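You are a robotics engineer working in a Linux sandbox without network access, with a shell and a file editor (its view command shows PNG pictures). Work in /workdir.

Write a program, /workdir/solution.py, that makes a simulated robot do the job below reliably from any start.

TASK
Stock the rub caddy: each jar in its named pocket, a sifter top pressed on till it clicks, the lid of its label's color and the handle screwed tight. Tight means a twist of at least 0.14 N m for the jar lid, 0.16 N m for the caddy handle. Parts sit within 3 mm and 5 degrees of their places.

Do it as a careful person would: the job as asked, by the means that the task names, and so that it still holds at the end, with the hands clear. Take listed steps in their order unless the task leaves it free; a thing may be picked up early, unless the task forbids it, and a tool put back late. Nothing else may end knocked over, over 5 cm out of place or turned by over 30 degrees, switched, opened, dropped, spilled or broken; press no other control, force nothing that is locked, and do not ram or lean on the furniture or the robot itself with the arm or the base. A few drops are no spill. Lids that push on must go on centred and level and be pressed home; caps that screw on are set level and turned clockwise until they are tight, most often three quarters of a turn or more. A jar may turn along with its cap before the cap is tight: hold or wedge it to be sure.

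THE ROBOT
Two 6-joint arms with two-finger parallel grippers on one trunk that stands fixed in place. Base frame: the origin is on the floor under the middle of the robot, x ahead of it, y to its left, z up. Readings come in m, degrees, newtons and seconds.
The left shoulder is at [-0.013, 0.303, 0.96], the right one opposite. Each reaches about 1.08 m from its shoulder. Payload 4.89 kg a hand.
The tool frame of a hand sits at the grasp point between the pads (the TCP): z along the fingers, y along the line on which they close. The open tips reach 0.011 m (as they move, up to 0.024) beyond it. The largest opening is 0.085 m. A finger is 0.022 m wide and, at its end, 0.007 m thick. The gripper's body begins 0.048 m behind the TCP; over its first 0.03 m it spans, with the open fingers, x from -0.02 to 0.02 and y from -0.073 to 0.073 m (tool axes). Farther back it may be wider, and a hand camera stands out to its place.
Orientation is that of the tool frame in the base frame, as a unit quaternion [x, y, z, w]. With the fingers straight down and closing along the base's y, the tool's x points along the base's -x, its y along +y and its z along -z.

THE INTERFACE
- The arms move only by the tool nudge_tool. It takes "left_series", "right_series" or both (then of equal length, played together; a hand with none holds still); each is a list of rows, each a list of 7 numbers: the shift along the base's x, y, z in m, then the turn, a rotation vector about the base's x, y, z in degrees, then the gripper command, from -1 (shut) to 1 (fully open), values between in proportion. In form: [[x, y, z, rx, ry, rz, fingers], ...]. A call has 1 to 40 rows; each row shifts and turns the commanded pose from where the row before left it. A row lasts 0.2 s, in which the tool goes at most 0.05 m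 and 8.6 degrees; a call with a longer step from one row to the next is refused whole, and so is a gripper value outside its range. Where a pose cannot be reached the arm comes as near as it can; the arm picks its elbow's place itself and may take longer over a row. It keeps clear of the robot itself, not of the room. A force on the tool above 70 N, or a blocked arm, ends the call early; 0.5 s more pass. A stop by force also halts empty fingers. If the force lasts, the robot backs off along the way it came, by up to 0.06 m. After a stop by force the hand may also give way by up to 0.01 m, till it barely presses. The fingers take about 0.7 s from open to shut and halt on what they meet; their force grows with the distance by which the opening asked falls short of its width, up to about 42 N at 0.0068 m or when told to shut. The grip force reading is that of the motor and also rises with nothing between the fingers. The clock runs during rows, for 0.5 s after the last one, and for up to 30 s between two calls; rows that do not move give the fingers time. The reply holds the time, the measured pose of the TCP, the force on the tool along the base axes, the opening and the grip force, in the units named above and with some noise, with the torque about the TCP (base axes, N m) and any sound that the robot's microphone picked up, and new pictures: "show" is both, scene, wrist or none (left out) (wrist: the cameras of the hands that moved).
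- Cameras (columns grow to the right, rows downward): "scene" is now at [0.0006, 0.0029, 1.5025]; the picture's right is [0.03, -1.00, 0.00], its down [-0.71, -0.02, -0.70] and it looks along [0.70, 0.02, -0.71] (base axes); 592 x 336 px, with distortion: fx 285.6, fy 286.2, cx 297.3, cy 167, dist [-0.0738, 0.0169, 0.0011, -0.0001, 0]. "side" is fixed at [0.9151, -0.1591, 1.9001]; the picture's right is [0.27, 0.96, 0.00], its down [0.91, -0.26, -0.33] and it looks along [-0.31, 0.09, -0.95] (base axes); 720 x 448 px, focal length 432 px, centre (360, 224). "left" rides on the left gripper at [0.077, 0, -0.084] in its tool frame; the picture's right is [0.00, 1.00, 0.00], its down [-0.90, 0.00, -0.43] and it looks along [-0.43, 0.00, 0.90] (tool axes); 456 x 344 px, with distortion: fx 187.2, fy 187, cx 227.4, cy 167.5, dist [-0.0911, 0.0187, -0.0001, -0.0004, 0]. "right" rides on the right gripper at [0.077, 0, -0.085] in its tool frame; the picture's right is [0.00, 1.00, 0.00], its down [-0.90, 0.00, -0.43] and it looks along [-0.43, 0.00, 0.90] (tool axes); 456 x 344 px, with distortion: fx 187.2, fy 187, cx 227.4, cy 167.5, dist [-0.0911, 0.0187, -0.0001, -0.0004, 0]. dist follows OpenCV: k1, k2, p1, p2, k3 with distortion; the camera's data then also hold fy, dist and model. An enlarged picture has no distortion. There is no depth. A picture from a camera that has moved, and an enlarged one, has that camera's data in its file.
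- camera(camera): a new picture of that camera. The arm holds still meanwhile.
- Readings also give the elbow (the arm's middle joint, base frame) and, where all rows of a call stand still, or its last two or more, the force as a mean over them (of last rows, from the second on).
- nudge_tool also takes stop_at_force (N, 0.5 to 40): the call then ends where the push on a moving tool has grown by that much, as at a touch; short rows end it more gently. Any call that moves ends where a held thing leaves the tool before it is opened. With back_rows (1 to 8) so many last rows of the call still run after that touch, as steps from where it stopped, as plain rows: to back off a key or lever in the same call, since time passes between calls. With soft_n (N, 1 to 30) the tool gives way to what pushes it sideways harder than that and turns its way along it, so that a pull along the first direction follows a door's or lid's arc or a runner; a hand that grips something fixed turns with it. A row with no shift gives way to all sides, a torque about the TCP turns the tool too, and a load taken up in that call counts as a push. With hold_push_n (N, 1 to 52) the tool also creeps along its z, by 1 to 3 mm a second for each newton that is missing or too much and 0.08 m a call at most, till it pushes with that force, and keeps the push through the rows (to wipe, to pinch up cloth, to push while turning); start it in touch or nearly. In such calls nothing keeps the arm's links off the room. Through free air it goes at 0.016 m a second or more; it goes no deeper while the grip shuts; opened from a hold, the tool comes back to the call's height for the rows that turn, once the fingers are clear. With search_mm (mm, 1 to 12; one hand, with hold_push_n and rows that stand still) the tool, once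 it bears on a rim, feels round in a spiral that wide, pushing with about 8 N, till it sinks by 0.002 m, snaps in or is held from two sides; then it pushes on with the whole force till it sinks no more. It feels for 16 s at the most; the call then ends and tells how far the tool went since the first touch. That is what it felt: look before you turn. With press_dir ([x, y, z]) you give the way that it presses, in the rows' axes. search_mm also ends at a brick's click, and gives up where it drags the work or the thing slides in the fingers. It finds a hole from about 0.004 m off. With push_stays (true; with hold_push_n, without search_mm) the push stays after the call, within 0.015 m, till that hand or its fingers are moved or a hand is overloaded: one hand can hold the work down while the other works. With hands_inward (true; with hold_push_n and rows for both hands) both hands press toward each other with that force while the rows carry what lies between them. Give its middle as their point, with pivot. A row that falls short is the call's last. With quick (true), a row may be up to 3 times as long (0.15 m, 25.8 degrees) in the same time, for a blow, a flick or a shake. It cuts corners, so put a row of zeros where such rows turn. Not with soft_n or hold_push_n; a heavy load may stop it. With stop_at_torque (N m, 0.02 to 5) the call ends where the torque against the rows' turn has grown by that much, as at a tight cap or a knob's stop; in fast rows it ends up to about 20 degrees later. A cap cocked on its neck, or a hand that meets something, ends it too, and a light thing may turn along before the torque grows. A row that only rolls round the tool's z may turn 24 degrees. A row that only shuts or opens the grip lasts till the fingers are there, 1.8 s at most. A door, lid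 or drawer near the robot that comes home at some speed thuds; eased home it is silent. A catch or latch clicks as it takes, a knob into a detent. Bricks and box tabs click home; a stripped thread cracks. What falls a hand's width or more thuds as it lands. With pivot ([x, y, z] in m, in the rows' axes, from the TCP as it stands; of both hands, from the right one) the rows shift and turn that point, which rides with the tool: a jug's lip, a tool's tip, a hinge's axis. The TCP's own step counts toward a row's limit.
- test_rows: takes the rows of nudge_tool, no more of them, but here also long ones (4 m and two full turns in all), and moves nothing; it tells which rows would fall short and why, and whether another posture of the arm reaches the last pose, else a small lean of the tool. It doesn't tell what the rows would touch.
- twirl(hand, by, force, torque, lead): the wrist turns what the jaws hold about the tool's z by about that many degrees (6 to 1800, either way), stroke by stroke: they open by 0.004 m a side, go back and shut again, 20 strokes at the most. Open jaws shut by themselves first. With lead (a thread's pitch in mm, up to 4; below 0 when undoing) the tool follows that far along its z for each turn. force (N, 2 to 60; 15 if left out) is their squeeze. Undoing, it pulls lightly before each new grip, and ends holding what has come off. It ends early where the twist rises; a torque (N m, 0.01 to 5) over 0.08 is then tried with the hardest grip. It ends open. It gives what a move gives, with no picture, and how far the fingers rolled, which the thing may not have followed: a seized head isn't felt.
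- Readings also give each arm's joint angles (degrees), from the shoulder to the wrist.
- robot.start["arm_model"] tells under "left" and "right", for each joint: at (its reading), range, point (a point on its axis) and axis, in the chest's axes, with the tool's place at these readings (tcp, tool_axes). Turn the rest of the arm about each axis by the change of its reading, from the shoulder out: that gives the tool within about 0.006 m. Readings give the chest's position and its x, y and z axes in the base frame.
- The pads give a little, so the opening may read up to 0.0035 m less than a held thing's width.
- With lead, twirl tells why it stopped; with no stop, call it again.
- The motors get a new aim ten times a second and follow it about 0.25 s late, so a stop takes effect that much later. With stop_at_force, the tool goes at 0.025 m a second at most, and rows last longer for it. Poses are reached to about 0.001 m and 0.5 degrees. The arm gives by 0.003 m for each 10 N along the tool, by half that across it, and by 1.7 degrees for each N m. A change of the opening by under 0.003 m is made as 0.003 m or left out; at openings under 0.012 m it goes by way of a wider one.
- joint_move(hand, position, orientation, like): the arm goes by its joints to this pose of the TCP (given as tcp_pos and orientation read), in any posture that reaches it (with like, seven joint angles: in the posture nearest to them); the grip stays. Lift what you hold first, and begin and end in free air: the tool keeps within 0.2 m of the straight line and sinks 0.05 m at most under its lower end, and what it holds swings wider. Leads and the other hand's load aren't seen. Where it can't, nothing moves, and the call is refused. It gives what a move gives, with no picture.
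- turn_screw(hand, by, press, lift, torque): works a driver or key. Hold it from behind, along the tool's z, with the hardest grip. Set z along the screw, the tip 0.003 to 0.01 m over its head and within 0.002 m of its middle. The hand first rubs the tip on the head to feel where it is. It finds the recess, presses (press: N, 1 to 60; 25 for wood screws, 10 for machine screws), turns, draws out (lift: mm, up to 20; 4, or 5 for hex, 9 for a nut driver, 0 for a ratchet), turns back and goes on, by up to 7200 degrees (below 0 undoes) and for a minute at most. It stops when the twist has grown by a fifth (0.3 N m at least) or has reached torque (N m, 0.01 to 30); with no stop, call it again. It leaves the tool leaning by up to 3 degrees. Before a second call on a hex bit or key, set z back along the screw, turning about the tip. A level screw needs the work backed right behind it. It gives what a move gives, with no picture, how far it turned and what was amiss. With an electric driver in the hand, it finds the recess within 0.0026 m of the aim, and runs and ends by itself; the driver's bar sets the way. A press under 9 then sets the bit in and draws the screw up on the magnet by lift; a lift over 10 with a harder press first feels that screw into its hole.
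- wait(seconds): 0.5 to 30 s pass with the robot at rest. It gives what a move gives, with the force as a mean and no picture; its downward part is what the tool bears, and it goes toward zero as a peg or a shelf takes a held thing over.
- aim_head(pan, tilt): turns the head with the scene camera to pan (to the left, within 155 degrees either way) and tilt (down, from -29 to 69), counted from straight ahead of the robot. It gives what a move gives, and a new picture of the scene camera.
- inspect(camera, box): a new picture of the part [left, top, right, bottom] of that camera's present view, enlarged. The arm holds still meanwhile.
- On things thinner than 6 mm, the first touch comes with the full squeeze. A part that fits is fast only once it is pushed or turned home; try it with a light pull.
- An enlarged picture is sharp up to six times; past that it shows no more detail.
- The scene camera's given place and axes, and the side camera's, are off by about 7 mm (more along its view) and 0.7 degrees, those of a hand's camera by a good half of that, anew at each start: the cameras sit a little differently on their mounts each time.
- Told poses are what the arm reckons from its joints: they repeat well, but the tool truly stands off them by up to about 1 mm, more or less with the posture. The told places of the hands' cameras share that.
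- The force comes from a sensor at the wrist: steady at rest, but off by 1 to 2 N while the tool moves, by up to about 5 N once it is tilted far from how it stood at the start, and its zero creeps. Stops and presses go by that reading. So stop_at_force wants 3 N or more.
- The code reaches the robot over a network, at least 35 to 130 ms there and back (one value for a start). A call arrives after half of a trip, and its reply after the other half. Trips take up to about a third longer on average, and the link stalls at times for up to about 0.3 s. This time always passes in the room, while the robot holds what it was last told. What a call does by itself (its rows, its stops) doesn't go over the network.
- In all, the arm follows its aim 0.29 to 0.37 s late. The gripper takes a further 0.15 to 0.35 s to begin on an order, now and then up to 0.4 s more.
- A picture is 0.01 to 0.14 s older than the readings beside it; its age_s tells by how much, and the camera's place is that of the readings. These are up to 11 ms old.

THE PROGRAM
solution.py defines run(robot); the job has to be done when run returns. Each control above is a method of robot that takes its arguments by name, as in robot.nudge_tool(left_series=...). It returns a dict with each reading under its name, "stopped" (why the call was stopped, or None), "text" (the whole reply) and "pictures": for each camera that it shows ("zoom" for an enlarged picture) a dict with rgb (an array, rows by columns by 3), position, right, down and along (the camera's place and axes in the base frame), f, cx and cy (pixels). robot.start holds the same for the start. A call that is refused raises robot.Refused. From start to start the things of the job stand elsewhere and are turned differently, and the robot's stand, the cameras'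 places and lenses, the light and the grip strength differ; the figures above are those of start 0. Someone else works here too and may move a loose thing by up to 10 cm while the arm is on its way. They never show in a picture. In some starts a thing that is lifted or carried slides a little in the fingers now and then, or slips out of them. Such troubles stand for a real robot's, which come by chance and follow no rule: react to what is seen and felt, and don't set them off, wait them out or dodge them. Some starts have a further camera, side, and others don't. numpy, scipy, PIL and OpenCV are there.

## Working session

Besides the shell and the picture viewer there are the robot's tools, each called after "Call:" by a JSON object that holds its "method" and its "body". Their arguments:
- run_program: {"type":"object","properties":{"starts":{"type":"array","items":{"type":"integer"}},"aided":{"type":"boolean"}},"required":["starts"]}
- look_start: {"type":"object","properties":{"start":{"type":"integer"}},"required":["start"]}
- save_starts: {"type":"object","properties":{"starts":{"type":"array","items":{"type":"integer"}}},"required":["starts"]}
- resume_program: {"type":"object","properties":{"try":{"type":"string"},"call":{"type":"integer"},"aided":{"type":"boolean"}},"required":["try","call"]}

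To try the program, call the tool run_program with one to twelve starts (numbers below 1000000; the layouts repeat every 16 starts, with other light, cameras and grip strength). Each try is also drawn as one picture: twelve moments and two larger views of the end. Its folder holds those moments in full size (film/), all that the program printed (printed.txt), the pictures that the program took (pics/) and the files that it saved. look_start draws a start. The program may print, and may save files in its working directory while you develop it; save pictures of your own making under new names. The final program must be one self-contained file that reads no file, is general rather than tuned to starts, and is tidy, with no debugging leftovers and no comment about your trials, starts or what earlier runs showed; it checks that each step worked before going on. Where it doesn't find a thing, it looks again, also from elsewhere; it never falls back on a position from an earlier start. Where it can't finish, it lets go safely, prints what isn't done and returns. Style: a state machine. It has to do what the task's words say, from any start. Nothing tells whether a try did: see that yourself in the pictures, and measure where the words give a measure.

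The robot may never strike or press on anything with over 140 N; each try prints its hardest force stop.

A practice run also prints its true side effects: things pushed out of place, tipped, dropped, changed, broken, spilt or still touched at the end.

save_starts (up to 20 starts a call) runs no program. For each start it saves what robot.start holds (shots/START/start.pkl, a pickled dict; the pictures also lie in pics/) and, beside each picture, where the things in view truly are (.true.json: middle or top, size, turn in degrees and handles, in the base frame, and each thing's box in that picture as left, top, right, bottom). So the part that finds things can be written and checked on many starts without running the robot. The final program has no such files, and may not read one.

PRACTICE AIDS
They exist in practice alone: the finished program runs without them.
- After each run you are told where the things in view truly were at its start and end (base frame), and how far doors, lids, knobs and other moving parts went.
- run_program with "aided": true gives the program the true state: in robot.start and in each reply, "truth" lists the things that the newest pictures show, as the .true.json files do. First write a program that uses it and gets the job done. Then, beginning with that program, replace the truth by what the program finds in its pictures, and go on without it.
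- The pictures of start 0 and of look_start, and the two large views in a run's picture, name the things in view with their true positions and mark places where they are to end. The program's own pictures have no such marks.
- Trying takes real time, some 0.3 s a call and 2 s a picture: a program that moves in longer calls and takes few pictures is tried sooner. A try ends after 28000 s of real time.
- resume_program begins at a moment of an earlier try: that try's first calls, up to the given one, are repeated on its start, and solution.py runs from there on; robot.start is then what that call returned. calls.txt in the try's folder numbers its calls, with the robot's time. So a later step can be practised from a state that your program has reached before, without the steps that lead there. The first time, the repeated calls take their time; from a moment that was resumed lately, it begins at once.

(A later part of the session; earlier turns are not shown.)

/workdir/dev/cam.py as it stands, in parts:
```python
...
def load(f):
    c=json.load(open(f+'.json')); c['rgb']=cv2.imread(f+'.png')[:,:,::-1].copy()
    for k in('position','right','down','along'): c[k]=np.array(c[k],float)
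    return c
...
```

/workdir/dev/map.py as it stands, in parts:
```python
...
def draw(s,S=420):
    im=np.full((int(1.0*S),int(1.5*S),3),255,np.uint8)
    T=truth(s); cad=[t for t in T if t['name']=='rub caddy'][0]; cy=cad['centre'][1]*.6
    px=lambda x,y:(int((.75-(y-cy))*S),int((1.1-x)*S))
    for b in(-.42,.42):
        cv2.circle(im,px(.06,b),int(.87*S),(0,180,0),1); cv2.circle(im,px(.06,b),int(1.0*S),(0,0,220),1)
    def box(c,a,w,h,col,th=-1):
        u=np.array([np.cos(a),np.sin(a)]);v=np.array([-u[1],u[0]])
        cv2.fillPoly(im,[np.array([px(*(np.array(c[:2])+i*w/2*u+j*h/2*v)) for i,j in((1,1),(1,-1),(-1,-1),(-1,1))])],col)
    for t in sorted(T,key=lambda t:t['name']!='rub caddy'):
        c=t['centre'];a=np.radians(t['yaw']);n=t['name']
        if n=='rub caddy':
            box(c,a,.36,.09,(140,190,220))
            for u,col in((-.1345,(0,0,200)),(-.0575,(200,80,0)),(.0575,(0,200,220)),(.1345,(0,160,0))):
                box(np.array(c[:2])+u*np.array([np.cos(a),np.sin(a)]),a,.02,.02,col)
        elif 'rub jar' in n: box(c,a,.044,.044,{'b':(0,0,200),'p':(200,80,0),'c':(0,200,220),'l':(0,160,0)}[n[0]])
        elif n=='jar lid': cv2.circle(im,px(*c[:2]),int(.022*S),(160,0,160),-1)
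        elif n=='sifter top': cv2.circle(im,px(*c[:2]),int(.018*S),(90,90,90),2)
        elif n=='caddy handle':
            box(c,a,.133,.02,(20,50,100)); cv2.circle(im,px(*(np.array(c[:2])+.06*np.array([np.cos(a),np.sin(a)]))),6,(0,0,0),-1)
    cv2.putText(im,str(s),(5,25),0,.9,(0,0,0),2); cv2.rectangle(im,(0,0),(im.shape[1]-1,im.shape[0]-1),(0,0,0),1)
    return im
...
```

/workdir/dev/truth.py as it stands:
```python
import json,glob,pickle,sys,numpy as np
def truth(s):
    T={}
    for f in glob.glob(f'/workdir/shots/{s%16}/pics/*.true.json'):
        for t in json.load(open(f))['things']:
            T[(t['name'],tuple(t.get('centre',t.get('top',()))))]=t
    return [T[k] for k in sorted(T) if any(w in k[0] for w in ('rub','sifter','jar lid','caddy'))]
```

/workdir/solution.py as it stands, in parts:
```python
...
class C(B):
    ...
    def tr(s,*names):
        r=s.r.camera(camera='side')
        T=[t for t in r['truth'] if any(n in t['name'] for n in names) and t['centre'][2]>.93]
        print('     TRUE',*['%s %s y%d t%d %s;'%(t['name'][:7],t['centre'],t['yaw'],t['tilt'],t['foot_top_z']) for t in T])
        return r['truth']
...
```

```bash
cd /workdir && cat runs/012_start0/printed.txt | cut -c1-220 | sed 's/TRUE rub cad//; s/\[0.91, 0.96\]//' | head -125
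```

```text
164.9 [ 0.894  -0.1592  1.0488] err [0.6 0.1 0.6] [-0.1 -0.2  0.1] F [-0.6, 0.8, -0.5] Tz -0.07 w 0.0435
167.7 [ 0.8938 -0.1588  1.0392] err [0.4 0.5 6. ] [-0.1 -0.3  0.1] F [0.3, 0.9, 0.9] Tz -0.05 w 0.0435 stopped in row 10 
     TRUE beef ru [0.902, -0.157, 0.971] y91 t0 [0.922, 1.019]; jar lid [0.902, -0.157, 1.019] y98 t0 [1.009, 1.029];
169.1 [ 0.8937 -0.1588  1.0392] err [0.3 0.5 0. ] [-0.2 -0.4  0.1] F [0.8, 1.4, 5.3] Tz -0.08 w 0.0435
     TRUE beef ru [0.902, -0.157, 0.97] y91 t0 [0.922, 1.019]; jar lid [0.902, -0.157, 1.019] y98 t0 [1.009, 1.029];
STROKE 0 6
171.5 [ 0.8941 -0.1522  1.0389] err [-0.2  0.6  0.1] [-0.3 -0.3  0.2] F [-0.9, 0.0, 6.3] Tz 0.07 w 0.0435
      y -28 Taxis 0.074 [-0.01, -0.17, 0.07]
     TRUE beef ru [0.902, -0.157, 0.971] y90 t0 [0.922, 1.019]; jar lid [0.902, -0.157, 1.019] y50 t0 [1.009, 1.029];
173.8 [ 0.8941 -0.1522  1.0389] err [-0.2  0.6  0.1] [-0.3 -0.2  0.1] F [-1.7, -0.2, -0.1] Tz 0.05 w 0.0536
      y -28 Taxis 0.060 [0.01, -0.23, 0.05]
176.5 [ 0.8961 -0.1628  1.036 ] err [ 0.3  0.3 -2.8] [ 0.2 -0.4  0.1] F [0.6, 1.2, -0.4] Tz 0.0 w 0.0536
      y 52 Taxis -0.003 [-0.09, 0.02, 0.0]
178.8 [ 0.8962 -0.163   1.0361] err [ 0.4  0.1 -2.7] [ 0.2 -0.4 -0. ] F [0.6, 1.1, -0.5] Tz -0.03 w 0.0444
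      y 52 Taxis -0.032 [-0.09, 0.0, -0.03]
STROKE 1 10
181.9 [ 0.8937 -0.1522  1.036 ] err [-0.6  0.6 -2.1] [-0.2 -0.3  0.1] F [-2.0, -0.2, 2.9] Tz 0.05 w 0.0444
      y -28 Taxis 0.061 [0.04, -0.21, 0.05]
     TRUE beef ru [0.902, -0.157, 0.971] y88 t0 [0.922, 1.019]; jar lid [0.902, -0.157, 1.018] y-30 t0 [1.008, 1.028];
183.3 [ 0.8945 -0.1522  1.0351] err [ 0.2  0.6 -3. ] [-0.2 -0.3  0.1] F [-1.5, 0.6, 0.1] Tz -0.02 w 0.0532
      y -28 Taxis -0.017 [-0.07, -0.18, -0.02]
186.2 [ 0.8961 -0.163   1.035 ] err [ 0.3  0.1 -3.1] [ 0.1 -0.5  0.1] F [1.0, 1.4, -0.3] Tz 0.03 w 0.0532
      y 52 Taxis 0.029 [-0.12, 0.07, 0.03]
188.2 [ 0.896  -0.1628  1.0351] err [ 0.2  0.3 -3. ] [ 0.1 -0.5  0.2] F [0.7, 1.3, -0.4] Tz 0.01 w 0.044
      y 52 Taxis 0.007 [-0.1, 0.02, 0.01]
STROKE 2 10
191.3 [ 0.8942 -0.1527  1.0346] err [-0.1  0.1 -2.8] [-0.4 -0.2  0.2] F [-1.8, -1.0, 0.6] Tz 0.02 w 0.044
      y -28 Taxis 0.035 [-0.08, -0.26, 0.02]
     TRUE beef ru [0.901, -0.157, 0.971] y88 t0 [0.922, 1.019]; jar lid [0.902, -0.157, 1.017] y-110 t0 [1.007, 1.027];
192.6 [ 0.8942 -0.1527  1.0346] err [-0.1  0.1 -2.8] [-0.4 -0.2  0.2] F [-1.6, -0.3, -0.1] Tz 0.04 w 0.0529
      y -28 Taxis 0.049 [0.03, -0.21, 0.04]
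195.3 [ 0.8959 -0.163   1.0338] err [ 0.1  0.1 -3.6] [ 0.  -0.4  0.2] F [0.7, 1.2, 0.1] Tz 0.03 w 0.0529
      y 52 Taxis 0.028 [-0.11, 0.05, 0.03]
197.4 [ 0.8958 -0.1632  1.034 ] err [-0.  -0.1 -3.4] [ 0.1 -0.5  0.3] F [1.0, 1.3, -0.4] Tz 0.05 w 0.044
      y 52 Taxis 0.049 [-0.08, 0.07, 0.05]
STROKE 3 10
200.5 [ 0.8941 -0.1521  1.0338] err [-0.2  0.7 -2.9] [-0.4 -0.   0.2] F [-1.8, -0.3, 2.9] Tz 0.04 w 0.044
      y -28 Taxis 0.051 [-0.03, -0.2, 0.04]
     TRUE beef ru [0.902, -0.157, 0.971] y88 t0 [0.922, 1.019]; jar lid [0.902, -0.157, 1.016] y170 t0 [1.007, 1.026];
201.9 [ 0.8944 -0.1522  1.0332] err [ 0.1  0.6 -3.5] [-0.4 -0.   0.2] F [-1.4, 0.2, -0.1] Tz 0.0 w 0.0536
      y -28 Taxis 0.005 [-0.03, -0.19, 0.0]
204.7 [ 0.8959 -0.1629  1.0335] err [ 0.1  0.2 -3.2] [-0.  -0.4 -0.1] F [0.8, 1.2, -0.5] Tz 0.02 w 0.0536
      y 52 Taxis 0.018 [-0.08, 0.04, 0.02]
206.7 [ 0.8958 -0.1629  1.0337] err [-0.   0.2 -3. ] [ 0.1 -0.3 -0.1] F [0.4, 1.2, -0.2] Tz 0.0 w 0.0444
      y 52 Taxis -0.004 [-0.1, 0.03, 0.0]
STROKE 4 10
209.9 [ 0.8939 -0.1523  1.0333] err [-0.4  0.5 -2.7] [-0.3 -0.1  0.1] F [-1.8, -0.9, 2.4] Tz 0.03 w 0.0444
      y -28 Taxis 0.045 [-0.03, -0.21, 0.03]
     TRUE beef ru [0.902, -0.157, 0.971] y88 t0 [0.922, 1.019]; jar lid [0.902, -0.157, 1.016] y90 t0 [1.006, 1.026];
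211.3 [ 0.8951 -0.1526  1.0323] err [ 0.8  0.2 -3.7] [-0.3 -0.1  0.1] F [-1.1, -0.1, 0.0] Tz 0.01 w 0.0532
      y -28 Taxis 0.015 [0.01, -0.15, 0.01]
214.0 [ 0.8962 -0.1629  1.0323] err [ 0.4  0.2 -3.7] [-0.1 -0.5  0.2] F [0.7, 0.8, -0.4] Tz 0.04 w 0.0532
      y 52 Taxis 0.040 [-0.05, 0.06, 0.04]
216.3 [ 0.8961 -0.1627  1.0323] err [ 0.3  0.4 -3.7] [-0.1 -0.5  0.2] F [1.3, 1.2, -0.4] Tz 0.05 w 0.044
      y 52 Taxis 0.051 [-0.05, 0.07, 0.05]
STROKE 5 10
217.6 [ 0.8955 -0.1617  1.0321] err [ 0.5  0.5 -3.8] [-0.2 -0.4  0.2] F [0.5, 0.3, -0.6] Tz 0.04 w 0.044
      y 44 Taxis 0.041 [-0.06, 0.0, 0.04]
      [0.894, -0.099, 0.935] y-89 t0 ; beef ru [0.902, -0.157, 0.971] y88 t0 [0.922, 1.019]; jar lid [0.902, -0.157, 1.016] y82 t0 [1.006, 1.025];
219.0 [ 0.8949 -0.1613  1.0322] err [ 0.5  0.  -3.6] [-0.1 -0.3  0.3] F [0.0, 1.2, -0.1] Tz 0.02 w 0.044
      y 36 Taxis 0.012 [-0.05, 0.04, 0.02]
      [0.894, -0.099, 0.935] y-89 t0 ; beef ru [0.902, -0.157, 0.971] y88 t0 [0.922, 1.019]; jar lid [0.902, -0.157, 1.016] y75 t0 [1.006, 1.025];
220.4 [ 0.8943 -0.1605  1.032 ] err [ 0.5 -0.2 -3.8] [-0.2 -0.4  0.3] F [-0.1, 0.5, -0.4] Tz -0.04 w 0.044
      y 28 Taxis -0.044 [-0.13, -0.05, -0.04]
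      [0.894, -0.099, 0.935] y-89 t0 ; beef ru [0.902, -0.157, 0.971] y88 t0 [0.922, 1.019]; jar lid [0.902, -0.157, 1.015] y67 t0 [1.006, 1.025];
221.8 [ 0.8939 -0.159   1.0321] err [ 0.5  0.3 -3.6] [-0.2 -0.2  0.3] F [-0.5, -0.1, -0.5] Tz -0.06 w 0.044
      y 20 Taxis -0.060 [-0.16, -0.08, -0.06]
      [0.894, -0.099, 0.935] y-89 t0 ; beef ru [0.902, -0.157, 0.971] y88 t0 [0.922, 1.019]; jar lid [0.902, -0.157, 1.015] y59 t0 [1.005, 1.025];
223.3 [ 0.8935 -0.1578  1.0321] err [ 0.3  0.4 -3.5] [-0.4 -0.2  0.3] F [-0.2, -0.6, -0.1] Tz -0.05 w 0.044
      y 12 Taxis -0.046 [-0.14, -0.07, -0.05]
      [0.894, -0.099, 0.935] y-89 t0 ; beef ru [0.902, -0.157, 0.971] y88 t0 [0.922, 1.019]; jar lid [0.902, -0.157, 1.015] y50 t0 [1.005, 1.025];
224.7 [ 0.8933 -0.1567  1.032 ] err [ 0.2  0.4 -3.6] [-0.4 -0.2  0.3] F [-0.5, -0.8, 0.2] Tz -0.05 w 0.044
      y 4 Taxis -0.044 [-0.11, -0.14, -0.05]
      [0.894, -0.099, 0.935] y-89 t0 ; beef ru [0.902, -0.157, 0.971] y88 t0 [0.922, 1.019]; jar lid [0.902, -0.157, 1.015] y43 t0 [1.005, 1.025];
226.1 [ 0.8933 -0.1556  1.0319] err [ 0.1  0.3 -3.6] [-0.5 -0.1  0.1] F [-0.5, -0.8, -0.2] Tz -0.04 w 0.044
      y -4 Taxis -0.033 [-0.11, -0.13, -0.04]
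      [0.894, -0.099, 0.935] y-89 t0 ; beef ru [0.901, -0.157, 0.971] y88 t0 [0.922, 1.019]; jar lid [0.902, -0.157, 1.015] y34 t0 [1.005, 1.025];
227.5 [ 0.8936 -0.1545  1.0317] err [ 0.2  0.3 -3.7] [-0.5 -0.2  0.3] F [-1.3, -1.8, 0.1] Tz 0.08 w 0.044
      y -12 Taxis 0.097 [-0.04, -0.13, 0.08]
      [0.894, -0.099, 0.935] y-89 t0 ; beef ru [0.902, -0.157, 0.971] y88 t0 [0.922, 1.019]; jar lid [0.902, -0.157, 1.015] y27 t0 [1.005, 1.025];
228.9 [ 0.8938 -0.1536  1.0317] err [ 0.   0.2 -3.6] [-0.4 -0.1  0.2] F [-1.4, -2.1, 0.4] Tz 0.16 w 0.044
      y -20 Taxis 0.180 [-0.07, -0.19, 0.16]
      [0.894, -0.099, 0.935] y-89 t0 ; beef ru [0.901, -0.157, 0.971] y88 t0 [0.922, 1.019]; jar lid [0.902, -0.157, 1.015] y19 t0 [1.005, 1.025];
230.3 [ 0.8946 -0.152   1.0318] err [ 0.3  0.8 -3.5] [-0.6 -0.1  0.6] F [-2.4, -1.6, 0.1] Tz 0.28 w 0.044
      y -28 Taxis 0.303 [-0.03, -0.19, 0.28]
      [0.894, -0.099, 0.935] y-89 t0 ; beef ru [0.902, -0.157, 0.971] y88 t0 [0.922, 1.019]; jar lid [0.902, -0.156, 1.015] y11 t0 [1.005, 1.025];
     TRUE beef ru [0.902, -0.157, 0.971] y88 t0 [0.922, 1.019]; jar lid [0.902, -0.156, 1.015] y11 t0 [1.005, 1.025];
231.8 [ 0.8946 -0.1521  1.0317] err [ 0.3  0.7 -3.6] [-0.3 -0.1  0.1] F [-1.5, 0.5, 0.0] Tz -0.01 w 0.0529
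      y -28 Taxis -0.006 [-0.07, -0.18, -0.01]
234.6 [ 0.896  -0.1626  1.0314] err [ 0.2  0.5 -3.9] [ 0.  -0.4  0.1] F [0.6, 1.4, -0.2] Tz 0.01 w 0.0529
      y 52 Taxis 0.006 [-0.11, 0.05, 0.01]
236.6 [ 0.8961 -0.1628  1.0315] err [ 0.3  0.3 -3.8] [ 0.1 -0.3  0.1] F [0.9, 1.1, -0.2] Tz 0.01 w 0.044
      y 52 Taxis 0.010 [-0.07, 0.05, 0.01]
STROKE 6 10
238.0 [ 0.8955 -0.162   1.0315] err [ 0.5  0.2 -3.7] [ 0.2 -0.2  1.1] F [0.4, 0.5, -0.7] Tz 0.58 w 0.044
      y 44 Taxis 0.579 [0.01, 0.01, 0.58]
      [0.895, -0.098, 0.935] y-90 t0 ; beef ru [0.902, -0.156, 0.971] y87 t0 [0.922, 1.019]; jar lid [0.902, -0.156, 1.015] y4 t0 [1.005, 1.025];
239.4 [ 0.8951 -0.1619  1.0315] err [ 0.7 -0.6 -3.6] [ 0.2 -0.3  1.4] F [1.4, -0.2, 2.2] Tz 0.61 w 0.044
      y 36 Taxis 0.618 [-0.01, 0.01, 0.61]
      [0.903, -0.099, 0.935] y-98 t0 ; beef ru [0.902, -0.157, 0.97] y79 t0 [0.922, 1.019]; jar lid [0.902, -0.157, 1.015] y-4 t0 [1.005, 1.025];
240.8 [ 0.8945 -0.1602  1.0316] err [ 0.7  0.1 -3.5] [ 0.1 -0.3  1.3] F [0.8, 0.3, 2.1] Tz 0.59 w 0.044
      y 28 Taxis 0.591 [-0.08, -0.02, 0.59]
      [0.911, -0.099, 0.935] y-106 t0 ; beef ru [0.902, -0.157, 0.97] y71 t0 [0.922, 1.019]; jar lid [0.902, -0.157, 1.015] y-11 t0 [1.005, 1.025];
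242.2 [ 0.8938 -0.1589  1.0315] err [ 0.4  0.4 -3.5] [ 0.1 -0.5  1. ] F [0.7, 0.8, 2.4] Tz 0.48 w 0.044
      y 20 Taxis 0.475 [-0.1, -0.01, 0.48]
      [0.92, -0.101, 0.935] y-114 t0 ; beef ru [0.902, -0.156, 0.97] y63 t0 [0.922, 1.019]; jar lid [0.902, -0.156, 1.015] y-20 t0 [1.005, 1.025];
243.6 [ 0.8937 -0.1578  1.0316] err [ 0.5  0.4 -3.3] [ 0.1 -0.5  1.3] F [0.3, 0.4, 2.4] Tz 0.48 w 0.044
      y 12 Taxis 0.477 [-0.08, -0.07, 0.48]
      [0.927, -0.104, 0.935] y-122 t0 ; beef ru [0.902, -0.156, 0.97] y55 t0 [0.922, 1.019]; jar lid [0.902, -0.156, 1.015] y-28 t0 [1.005, 1.025];
245.0 [ 0.8932 -0.1564  1.0316] err [ 0.1  0.7 -3.3] [-0.  -0.4  1.4] F [-0.6, -0.2, 3.2] Tz 0.64 w 0.044
      y 4 Taxis 0.642 [-0.06, -0.14, 0.64]
      [0.934, -0.107, 0.935] y-130 t0 ; beef ru [0.902, -0.156, 0.97] y47 t0 [0.922, 1.019]; jar lid [0.902, -0.156, 1.015] y-35 t0 [1.005, 1.025];
246.4 [ 0.8934 -0.1559  1.0317] err [ 0.2  0.  -3.1] [-0.  -0.3  1. ] F [0.1, -0.5, 2.6] Tz 0.49 w 0.044
      y -4 Taxis 0.494 [-0.09, -0.2, 0.49]
      [0.941, -0.113, 0.935] y-138 t0 ; beef ru [0.902, -0.157, 0.97] y39 t0 [0.922, 1.019]; jar lid [0.902, -0.157, 1.015] y-44 t0 [1.005, 1.025];
247.9 [ 0.8934 -0.154   1.0316] err [-0.   0.8 -3.1] [-0.1 -0.4  1.6] F [-1.0, -0.7, 3.7] Tz 0.74 w 0.044
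      y -12 Taxis 0.748 [-0.06, -0.2, 0.74]
      [0.946, -0.117, 0.935] y-145 t0 ; beef ru [0.902, -0.156, 0.97] y32 t0 [0.922, 1.019]; jar lid [0.902, -0.156, 1.015] y-51 t0 [1.005, 1.025];
249.3 [ 0.8944 -0.1534  1.0317] err [ 0.6  0.4 -2.9] [-0.3 -0.1  1.2] F [-1.0, 0.5, 3.9] Tz 0.72 w 0.044
      y -20 Taxis 0.720 [-0.12, -0.11, 0.72]
      [0.949, -0.122, 0.935] y-151 t0 ; beef ru [0.902, -0.156, 0.97] y26 t0 [0.922, 1.019]; jar lid [0.902, -0.156, 1.015] y-57 t0 [1.005, 1.025];
250.7 [ 0.8945 -0.1522  1.0315] err [ 0.2  0.6 -3.1] [-0.4  0.   1.5] F [-1.3, 0.7, 3.9] Tz 0.81 w 0.0444
      y -28 Taxis 0.812 [-0.12, -0.14, 0.81]
      [0.949, -0.124, 0.935] y-155 t0 ; beef ru [0.9, -0.155, 0.97] y23 t0 [0.922, 1.019]; jar lid [0.9, -0.155, 1.015] y-60 t0 [1.005, 1.025];
     TRUE beef ru [0.9, -0.155, 0.97] y23 t0 [0.922, 1.019]; jar lid [0.9, -0.155, 1.015] y-60 t0 [1.005, 1.025];
```

```bash
cd /workdir && ls -l --time-style=full-iso runs/011_start0/calls.txt runs/012_start0/calls.txt runs/012_start0/pics | head; python - <<'E'
import pickle,numpy as np
st=pickle.load(open('shots/0/start.pkl','rb'))
print([k for k in st]); 
import pprint; pprint.pprint(st['arm_model'],width=200); print(st['text'][-900:])
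p=st['pictures']['left']; print({k:v for k,v in p.items() if k!='rgb'})
E
cat runs/003_start0/pics/004_zoom.json; python -c "
import cv2;print(cv2.imread('runs/003_start0/pics/004_zoom.png').shape,cv2.imread('runs/003_start0/pics/010_zoom.png').shape)"
```

```text
-rw-r--r-- 1 agent agent 5220 1970-01-01 00:00:00.000000000 +0000 runs/011_start0/calls.txt
-rw-r--r-- 1 agent agent 4791 1970-01-01 00:00:00.000000000 +0000 runs/012_start0/calls.txt

runs/012_start0/pics:
total 18908
-rw-r--r-- 1 agent agent    196 1970-01-01 00:00:00.000000000 +0000 158_side.json
-rw-r--r-- 1 agent agent 476876 1970-01-01 00:00:00.000000000 +0000 158_side.png
-rw-r--r-- 1 agent agent    196 1970-01-01 00:00:00.000000000 +0000 161_side.json
-rw-r--r-- 1 agent agent 476698 1970-01-01 00:00:00.000000000 +0000 161_side.png
-rw-r--r-- 1 agent agent    196 1970-01-01 00:00:00.000000000 +0000 163_side.json
['stopped', 'text', 't', 'left_tcp_pos', 'left_orientation', 'left_ft_force', 'left_wrist_torque', 'left_width', 'left_gripper_force', 'left_joint angles', 'left_elbow', 'right_tcp_pos', 'right_orientation', 'right_ft_force', 'right_wrist_torque', 'right_width', 'right_gripper_force', 'right_joint angles', 'right_elbow', 'chest position', 'chest axes', 'head pan, tilt', 'pictures', 'arm_model']
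{'left': {'at': [31.96, -1.16, 0.0, 73.78, 72.61, 89.91, 31.95],
          'axis': [[0.0, 0.0, -1.0], [0.5293, 0.8484, 0.0], [0.0, 0.0, 0.0], [0.5293, 0.8484, 0.0], [-0.5293, -0.8484, 0.0], [0.8484, -0.5293, -0.0002], [0.001, 0.0013, 1.0]],
          'point': [[0.06, 0.42, 0.0], [-0.013, 0.3029, 0.0], [-0.013, 0.3029, 0.0], [0.049, 0.4186, 0.4249], [0.3664, 0.2206, 0.542], [0.2992, 0.1128, 0.542], [0.3839, 0.0598, 0.442]],
          'range': [[-170.0, 170.0], [-95.0, 112.0], [0.0, 0.0], [2.0, 164.0], [-66.0, 273.0], [-170.0, 170.0], [-175.0, 175.0]],
          'slides': [False, False, False, False, False, False, False],
          'tcp': [0.3838, 0.0596, 0.3],
          'tool_axes': [[-1.0, 0.0002, 0.001], [0.0002, 1.0, -0.0013], [-0.001, -0.0013, -1.0]]},
 'right': {'at': [-1.04, -8.63, 0.0, 83.34, 74.79, 90.06, -1.1],
           'axis': [[0.0, 0.0, 1.0], [0.0182, 0.9998, 0.0], [0.0, 0.0, 0.0], [0.0182, 0.9998, 0.0], [-0.0182, -0.9998, 0.0], [-0.9998, 0.0182, -0.0016], [0.0016, -0.0011, -1.0]],
           'point': [[0.06, -0.42, 0.0], [0.0625, -0.282, 0.0], [0.0625, -0.282, 0.0], [-0.0037, -0.4118, 0.4202], [0.3744, -0.4187, 0.5236], [0.3767, -0.2917, 0.5236], [0.4768, -0.2937, 0.4238]],
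           'range': [[-170.0, 170.0], [-95.0, 112.0], [0.0, 0.0], [2.0, 164.0], [-66.0, 273.0], [-170.0, 170.0], [-175.0, 175.0]],
           'slides': [False, False, False, False, False, False, False],
           'tcp': [0.4771, -0.2938, 0.2817],
           'tool_axes': [[-1.0, -0.001, -0.0016], [-0.001, 1.0, -0.0011], [0.0016, -0.0011, -1.0]]}}
t: 0.0
left_tcp_pos: [0.3836, 0.0597, 1.26]
left_orientation: [0.0, 1.0, -0.001, -0.001]
left_ft_force: [0.0, 0.0, 0.0]
left_wrist_torque: [0.0, 0.0, 0.0]
left_width: 0.0852
left_gripper_force: 0.0
left_joint angles: [32.0, -1.2, 0.0, 73.8, 72.6, 89.9, 31.9]
left_elbow: [0.049, 0.4191, 1.385]
right_tcp_pos: [0.4771, -0.2939, 1.2418]
right_orientation: [-0.001, 1.0, -0.001, 0.001]
right_ft_force: [0.0, 0.0, 0.0]
right_wrist_torque: [0.0, 0.0, 0.0]
right_width: 0.0852
right_gripper_force: 0.3
right_joint angles: [-1.0, -8.6, 0.0, 83.3, 74.8, 90.1, -1.1]
right_elbow: [-0.0038, -0.412, 1.3799]
chest position: [-0.0, 0.0001, 0.9601]
chest axes: [[1.0, 0.0, 0.0], [0.0, 1.0, 0.0], [0.0, 0.0, 1.0]]
head pan, tilt: [1.9, 45.5]
{'position': array([0.3068, 0.0591, 1.3455]), 'right': array([-8.0e-04,  1.0e+00, -1.6e-03]), 'down': array([0.9031, 0.0014, 0.4295]), 'along': array([ 0.4295, -0.0011, -0.9031]), 'f': 187.2, 'cx': 227.4, 'cy': 167.5, 'fy': 187.0, 'dist': array([-0.0911,  0.0187, -0.0001, -0.0004,  0.    ]), 'model': 'radial', 'age_s': 0.025}
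{"position": [0.7641, -0.1089, 1.1722], "right": [-0.0026, 1.0, -0.0004], "down": [0.9004, 0.0025, 0.4352], "along": [0.4352, 0.0008, -0.9004], "f": 548.6, "cx": 225.9, "cy": 173.3, "age_s": 0.035}(347, 456, 3) (335, 592, 3)
```

```bash
mkdir -p /workdir/dev/src && cd /workdir/dev/src && cat > a_head.py <<'E'
"""Stock the rub caddy: jars into their named pockets, then sifters, lids and the handle.

Everything is found with the cameras. The head finds the caddy, the hand cameras survey the counter,
and each part, grip and seat is measured from close by just before it is used. The job runs as a
state machine (class Job); a step that does not check out is undone and tried again.

Lengths are in metres and angles in degrees, in the robot's base frame.
"""
import itertools
import math
from dataclasses import dataclass, field, replace

import cv2
import numpy as np
from scipy.optimize import least_squares, linear_sum_assignment
from scipy.spatial.transform import Rotation

UP = np.array([0.0, 0.0, 1.0])
COUNTER = 0.910                      # height of the work top

# The parts. Heights count from a part's own bottom.
CADDY_SIZE = np.array([0.360, 0.090, 0.050])
POCKET_ALONG = (-0.1345, -0.0575, 0.0575, 0.1345)
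POCKET_ACROSS = 0.007                # pockets and stud lie this far off the middle, away from the labels
POCKET_FLOOR = 0.012
JAR_WIDTH, JAR_SHOULDER, JAR_HEIGHT = 0.044, 0.081, 0.097
SIFTER_RADIUS, SIFTER_HEIGHT = 0.018, 0.009
LID_RADIUS, LID_HEIGHT = 0.022, 0.020
HANDLE_LENGTH, HANDLE_RADIUS = 0.133, 0.015
STUD_HEIGHT = 0.014
NAMES = ("BEEF", "PORK", "CHICKEN", "LAMB")
COLOURS = ("red", "yellow", "green", "blue")


# ---------------------------------------------------------------------------------------------- geometry

def wrap(angle, period=360.0):
    return (angle + period / 2) % period - period / 2


def heading(yaw):
    return np.array([math.cos(math.radians(yaw)), math.sin(math.radians(yaw)), 0.0])


def bearing(vector):
    return math.degrees(math.atan2(vector[1], vector[0]))


def flat_distance(a, b):
    return math.hypot(a[0] - b[0], a[1] - b[1])


def turn(yaw, pitch=0.0):
    """Rotation by pitch (x rises for a positive one) and then by yaw about the vertical."""
    cy, sy = math.cos(math.radians(yaw)), math.sin(math.radians(yaw))
    cp, sp = math.cos(math.radians(pitch)), math.sin(math.radians(pitch))
    return np.array([[cy * cp, -sy, -cy * sp], [sy * cp, cy, -sy * sp], [sp, 0.0, cp]])


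@dataclass(frozen=True)
class Pose:
    """A pose of a hand whose fingers close along a level line and lean towards yaw by tilt."""
    at: np.ndarray
    yaw: float
    tilt: float

    @property
    def axes(self):
        return turn(self.yaw, self.tilt) * [-1.0, 1.0, -1.0]

    @staticmethod
    def placing(offset, point, yaw, tilt):
        """The pose that brings offset (tool frame) to point."""
        return Pose(point - Pose(point, yaw, tilt).axes @ offset, yaw, tilt)

    def point(self, offset):
        return self.at + np.asarray(offset) @ self.axes.T

    def offset(self, point):
        return (np.asarray(point) - self.at) @ self.axes

    def shifted(self, shift):
        return replace(self, at=self.at + shift)

    def towards(self, other, share, offset=np.zeros(3)):
        """A pose on the way to other, on which offset travels in a straight line."""
        start = self.point(offset)
        return Pose.placing(offset, start + share * (other.point(offset) - start),
                            self.yaw + share * (other.yaw - self.yaw), self.tilt + share * (other.tilt - self.tilt))


# ---------------------------------------------------------------------------------------------- the arms

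UPPER_ARM, FOREARM, WRIST_SIDEWAYS, WRIST_LINK, HAND_LENGTH = 0.425, 0.392, 0.134, 0.100, 0.2418
FULL_OPENING = 0.085
SHUT = 0.0


def arm_base(side):
    return np.array([0.06, 0.42 if side == "left" else -0.42, 0.96])


@dataclass
class Posture:
    slack: float                     # how much farther the arm could stretch
    heading: float
    roll: float                      # the last joint
    links: np.ndarray                # points along the wrist and the forearm


def posture(side, pose):
    """How the arm stands in this pose, or None if it cannot get there."""
    sign = 1.0 if side == "right" else -1.0
    axes, base = pose.axes, arm_base(side)
    wrist = pose.at - HAND_LENGTH * axes[:, 2] - base
    radius = math.hypot(wrist[0], wrist[1])
    if radius < 0.27:
        return None
    yaw = bearing(wrist) - sign * math.degrees(math.asin(WRIST_SIDEWAYS / radius))
    ahead, left = heading(yaw), heading(yaw + 90.0)
    if abs(axes[:, 2] @ left) > 0.88:
        return None
    link = np.cross(axes[:, 2], left)
    link /= np.linalg.norm(link)
    bend = wrist - WRIST_LINK * link
    out, rise = bend @ ahead, bend[2]
    span = math.hypot(out, rise)
    slack = UPPER_ARM + FOREARM - span
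    roll = math.degrees(math.atan2(axes[:, 1] @ link, -axes[:, 0] @ link))
    if slack < 0.003 or span < 0.18 or abs(roll) > 172.0:
        return None
    lift = math.atan2(rise, out) + math.acos((UPPER_ARM ** 2 + span ** 2 - FOREARM ** 2) / (2 * UPPER_ARM * span))
    elbow = UPPER_ARM * (math.cos(lift) * ahead + math.sin(lift) * UP)
    end = out * ahead + rise * UP
    links = [wrist + 0.06 * axes[:, 2], wrist, bend, (bend + end) / 2] + [end + k * (elbow - end) for k in (0, 0.15, 0.3)]
    return Posture(slack, yaw, roll, base + np.array(links))


def within_reach(side, pose):
    """The pose itself, or the nearest one behind it that the arm reaches."""
    inward = (arm_base(side) - pose.at) * [1, 1, 0]
    inward /= np.linalg.norm(inward)
    back = -heading(pose.yaw)
    for way in ([back] if back @ inward > 0.7 else []) + [inward]:
        for distance in np.arange(0.0, 0.4, 0.004):
            nearer = pose.shifted(distance * way)
            if posture(side, nearer):
                return nearer
    return pose


def tip_length(opening):
    """How far the finger tips stand out beyond the TCP."""
    return float(np.interp(opening, [0.02, 0.036, 0.044, 0.06, 0.085], [0.0243, 0.0232, 0.0222, 0.0193, 0.011]))


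class Hand:
    """One arm. It keeps track of the commanded pose, since the robot takes only steps from it."""

    def __init__(self, robot, side):
        self.robot, self.side = robot, side
        self.reply = robot.start
        self.opening = FULL_OPENING
        self.pose = Pose(np.zeros(3), 0.0, 0.0)
        self.axes = np.eye(3)
        self.sync()

    def read(self, name):
        return np.array(self.reply[f"{self.side}_{name}"], float)

    @property
    def width(self):
        return float(self.read("width"))

    def measured(self):
        """Position and axes of the tool as the arm reports them."""
        return self.read("tcp_pos"), Rotation.from_quat(self.read("orientation")).as_matrix()

    def point(self, offset):
        at, axes = self.measured()
        return at + axes @ offset

    def sync(self):
        at, self.axes = self.measured()
        pose = Pose(at, bearing(self.axes[:, 1]) - 90.0, math.degrees(math.atan2(-self.axes[2, 0], -self.axes[2, 2])))
        self.pose = self.unwound(pose)

    def unwound(self, pose):
        """The same pose with its yaw counted as the last joint counts it."""
        wrist = pose.at - HAND_LENGTH * pose.axes[:, 2] - arm_base(self.side)
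        sideways = math.degrees(math.asin(min(1.0, WRIST_SIDEWAYS / math.hypot(wrist[0], wrist[1]))))
        middle = bearing(wrist) - (sideways if self.side == "right" else -sideways)
        return replace(pose, yaw=middle + wrap(pose.yaw - middle))

    def line(self, start, end, step=0.045, angle=7.0, offset=np.zeros(3)):
        """Poses, one for each row, that lead from start to end."""
        distance = max(np.linalg.norm(end.at - start.at), np.linalg.norm(end.point(offset) - start.point(offset)))
        rows = math.ceil(max(distance / step, math.hypot(end.yaw - start.yaw, end.tilt - start.tilt) / angle, 1e-6))
        return [start.towards(end, k / rows, offset) for k in range(1, rows + 1)]

    def play(self, poses, opening=None, **options):
        """Go through the poses, a row for each. False if something stopped the hand on the way."""
        self.opening = self.opening if opening is None else opening
        fingers = float(np.clip(2 * self.opening / FULL_OPENING - 1, -1, 1))
        for first in range(0, len(poses), 40):
            rows = []
            for pose in poses[first:first + 40]:
                shift = pose.at - self.pose.at
                swing = Rotation.from_matrix(pose.axes @ self.axes.T).as_rotvec(degrees=True)
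                parts = math.ceil(max(np.linalg.norm(shift) / 0.0495, np.linalg.norm(swing) / 8.5, 1e-6))
                rows += [[*map(float, shift / parts), *map(float, swing / parts), fingers]] * parts
                self.pose, self.axes = pose, pose.axes
            for row in range(0, len(rows), 40):
                self.reply = self.robot.nudge_tool(**{f"{self.side}_series": rows[row:row + 40]}, **options)
                if self.reply["stopped"]:
                    self.sync()
                    return False
        at, axes = self.measured()
        if np.linalg.norm(at - self.pose.at) > 0.0015 or Rotation.from_matrix(axes @ self.axes.T).magnitude() > 0.014:
            self.sync()
        return True

    def move(self, pose, opening=None, step=0.045, angle=7.0, offset=np.zeros(3), **options):
        return self.play(self.line(self.pose, pose, step, angle, offset), opening, **options)

    def grip(self, opening):
        self.play([self.pose], opening)
        return self.width

    def travel(self, goal, height, opening=None, **options):
        """Rise to height, cross over and come down on goal."""
        goal = self.unwound(goal)
        start = self.pose
        above_start = start.shifted(max(0.0, height - start.at[2]) * UP)
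        above_goal = goal.shifted(max(0.0, height - goal.at[2]) * UP)
        poses = []
        for a, b in ((start, above_start), (above_start, above_goal), (above_goal, goal)):
            if np.linalg.norm(b.at - a.at) > 1e-6 or (a.yaw, a.tilt) != (b.yaw, b.tilt):
                poses += poses[-1:] + [within_reach(self.side, pose) for pose in self.line(a, b, step=0.04)]
        return self.play(poses + poses[-1:] or [goal], opening, **options)

E
cd /workdir && cat > dev/t_reach.py <<'E'
import sys; sys.path[:0]=['dev','dev/src']
from a_head import *
from truth import truth
print(posture('right',Pose(np.array([.8991,-.1996,.9636]),0,20)),'[6.4, 45.5, 0.0, 59.3, 124.6, 92.2, 6.1]')
for s in range(16):
    T=truth(s); c=[t for t in T if t['name']=='rub caddy'][0]; o=[]
    for u in (*POCKET_ALONG,0):
        P=np.array(c['centre'])+u*heading(c['yaw'])+.007*heading(c['yaw']+90); b=[]
        for side in('left','right'):
            rad=bearing(P-arm_base(side)); r=None
            for t in (0,15,20,25,30,35,40,45,50,55,60):
                P[2]=1.045 if u else 1.095
                ok=[y for y in range(-170,171,5) if posture(side,Pose(P-.012*heading(rad+y)*(t>30),rad+y,t))]
                if len(ok)>=13: r=(t,min(ok),max(ok)); break
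            b.append(r)
        o.append('/'.join('%d(%d,%d)'%r if r else '-' for r in b))
    print(s,*['%-26s'%x for x in o])
E
python dev/t_reach.py
```

```text
Posture(slack=0.10684662327172323, heading=6.452504856119921, roll=6.0663647831591305, links=array([[ 0.83692074, -0.1996    ,  1.13443612],
       [ 0.81639953, -0.1996    ,  1.19081768],
       [ 0.72295648, -0.21016803,  1.15680719],
       [ 0.73048591, -0.27674361,  1.15680719],
       [ 0.73801534, -0.34331919,  1.15680719],
       [ 0.68154892, -0.34970532,  1.1719135 ],
       [ 0.6250825 , -0.35609144,  1.18701982]])) [6.4, 45.5, 0.0, 59.3, 124.6, 92.2, 6.1]
0 20(-45,45)/25(-35,35)      25(-30,30)/15(-30,30)      45(-35,35)/15(-70,70)      -/15(-85,85)               35(-30,30)/15(-30,30)     
1 0(-155,170)/-              0(-155,170)/-              0(-155,170)/-              0(-155,170)/-              0(-155,170)/-             
2 15(-85,90)/20(-35,30)      15(-60,60)/15(-55,55)      25(-35,35)/0(-170,160)     35(-35,35)/0(-170,160)     20(-30,30)/15(-60,55)     
3 -/15(-50,45)               45(-35,35)/20(-45,45)      25(-30,30)/25(-30,30)      20(-45,45)/35(-35,40)      40(-35,35)/25(-30,30)     
4 -/15(-80,75)               45(-35,35)/15(-60,60)      30(-40,40)/20(-35,35)      20(-40,40)/30(-35,35)      40(-35,35)/20(-40,35)     
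5 15(-85,90)/20(-35,30)      15(-60,60)/15(-55,55)      25(-35,35)/0(-170,160)     35(-35,35)/0(-170,160)     20(-30,30)/15(-60,55)     
6 40(-35,35)/-               45(-35,30)/45(-30,35)      -/30(-40,40)               -/20(-45,45)               55(-30,30)/40(-35,35)     
7 -/0(-170,160)              -/0(-170,160)              -/0(-170,155)              -/0(-170,155)              -/0(-170,160)             
8 0(-155,170)/-              0(-155,170)/-              0(-155,170)/-              0(-160,170)/-              0(-155,170)/-             
9 0(-160,170)/-              0(-160,170)/-              0(-155,170)/-              0(-155,170)/-              0(-155,170)/-             
10 15(-60,65)/20(-40,40)      20(-40,40)/15(-50,50)      35(-30,30)/15(-80,75)      60(-35,30)/0(-170,160)     35(-40,40)/15(-50,45)     
11 -/15(-80,80)               -/15(-65,65)               45(-30,30)/15(-30,30)      35(-35,35)/25(-35,35)      -/20(-45,45)              
12 -/15(-85,80)               -/15(-70,70)               35(-35,30)/15(-35,30)      30(-40,40)/25(-40,40)      50(-30,30)/15(-30,30)     
13 15(-30,30)/15(-70,65)      30(-35,35)/15(-85,80)      60(-35,30)/0(-170,160)     -/0(-170,160)              45(-35,30)/15(-75,70)     
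14 -/0(-170,160)              -/0(-170,160)              -/0(-170,155)              -/0(-170,155)              -/0(-170,155)             
15 15(-40,40)/35(-40,40)      25(-30,30)/30(-35,35)      50(-35,30)/25(-35,35)      -/25(-40,40)               40(-35,30)/30(-30,30)     
```

```bash
cd /workdir && cat > dev/e2.py <<'E'
def run(robot):
    h=Hand(robot,'right'); L=Hand(robot,'left')
    L.travel(Pose(np.array([.33,.42,1.27]),0,0),1.25)
    def tr(*names):
        T=robot.camera(camera='side' if 'side' in robot.start['pictures'] else 'scene')['truth']
        T=[t for t in T if t['name'] in names]
        print('    TRUE',*['%s %s y%d t%d %s;'%(t['name'][:7],t['centre'],t['yaw'],t['tilt'],t['foot_top_z']) for t in T]); return {t['name']:t for t in T}
    def rep(s): print(s,h.reply['t'],h.read('tcp_pos'),'yaw %.0f'%h.pose.yaw,'F',h.read('ft_force'),'Tz',h.read('wrist_torque')[2],h.width,(h.reply['stopped'] or '')[:40],'heard' in h.reply['text'] and h.reply['text'].split('heard')[1][:20])
    T={t['name']:t for t in robot.start['truth']}; H=T['caddy handle']; c=T['rub caddy']
    d=heading(H['yaw']); C=np.array(H['centre']); foot=C+.0665*d; knob=C-.053*d
    g=Pose.placing(np.array([-.002,0,.0146]),knob,H['yaw']+180,-45.); g=h.unwound(g); print(posture('right',g))
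    h.travel(g.shifted(.07*UP),1.13,opening=.05,show='wrist')
    h.move(g,step=.02,stop_at_force=8); rep('down'); h.grip(0); rep('shut'); q=h.pose.offset(foot)
    h.move(h.pose.shifted(.1*UP),step=.02,show='wrist'); tr('caddy handle')
    S=np.array(c['centre'])+.007*heading(c['yaw']+90); S[2]=.974
    y=bearing(S-arm_base('right'))+45
    h.travel(Pose.placing(q,S+.02*UP,y,45.),1.2,show='wrist'); rep('above'); T=tr('caddy handle','rub caddy')
    robot.inspect(camera='right',box=[150,20,310,140])
    e=S[:2]-np.array(T['caddy handle']['centre'][:2]); print('err',e)
    k=int(abs(robot.start['head pan, tilt'][0])*10)%4
    for off in [(.004,0),(0,.004),(.003,0),(0,-.003),(-.002,0),(0,.002),(0,0)]:
        P=S+[e[0]+off[0],e[1]+off[1],0]
        h.move(Pose.placing(q,P+.004*UP,y,45.),step=.01)
        h.move(Pose.placing(q,P-.016*UP,y,45.),step=.002,stop_at_force=4); rep(str(off)); T=tr('caddy handle')
        if T['caddy handle']['foot_top_z'][0]<.972: break
        h.move(h.pose.shifted(.006*UP))
    y0=y
    for s in range(14):
        A=h.pose.point(q); z=A[2]
        ok=h.move(Pose.placing(q,A,y0-90,45.),angle=5,offset=q,hold_push_n=4,press_dir=[0,0,-1],stop_at_torque=.15); rep('stroke'); tr('caddy handle','rub caddy')
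        if not ok:
            for i in range(3):
                h.move(Pose.placing(q,h.pose.point(q),h.pose.yaw-3,45.),offset=q); rep('  more')
                if h.read('wrist_torque')[2]>.35: break
            tr('caddy handle','rub caddy')
        A=h.pose.point(q)
        h.grip(.04); rep('open')
        if not ok: break
        h.move(Pose.placing(q,A,y0,45.),offset=q); h.grip(0)
    h.move(h.pose.shifted(.05*UP),show='wrist')
E
cat dev/src/a_head.py dev/e2.py > solution.py
```

```text
(no output)
```

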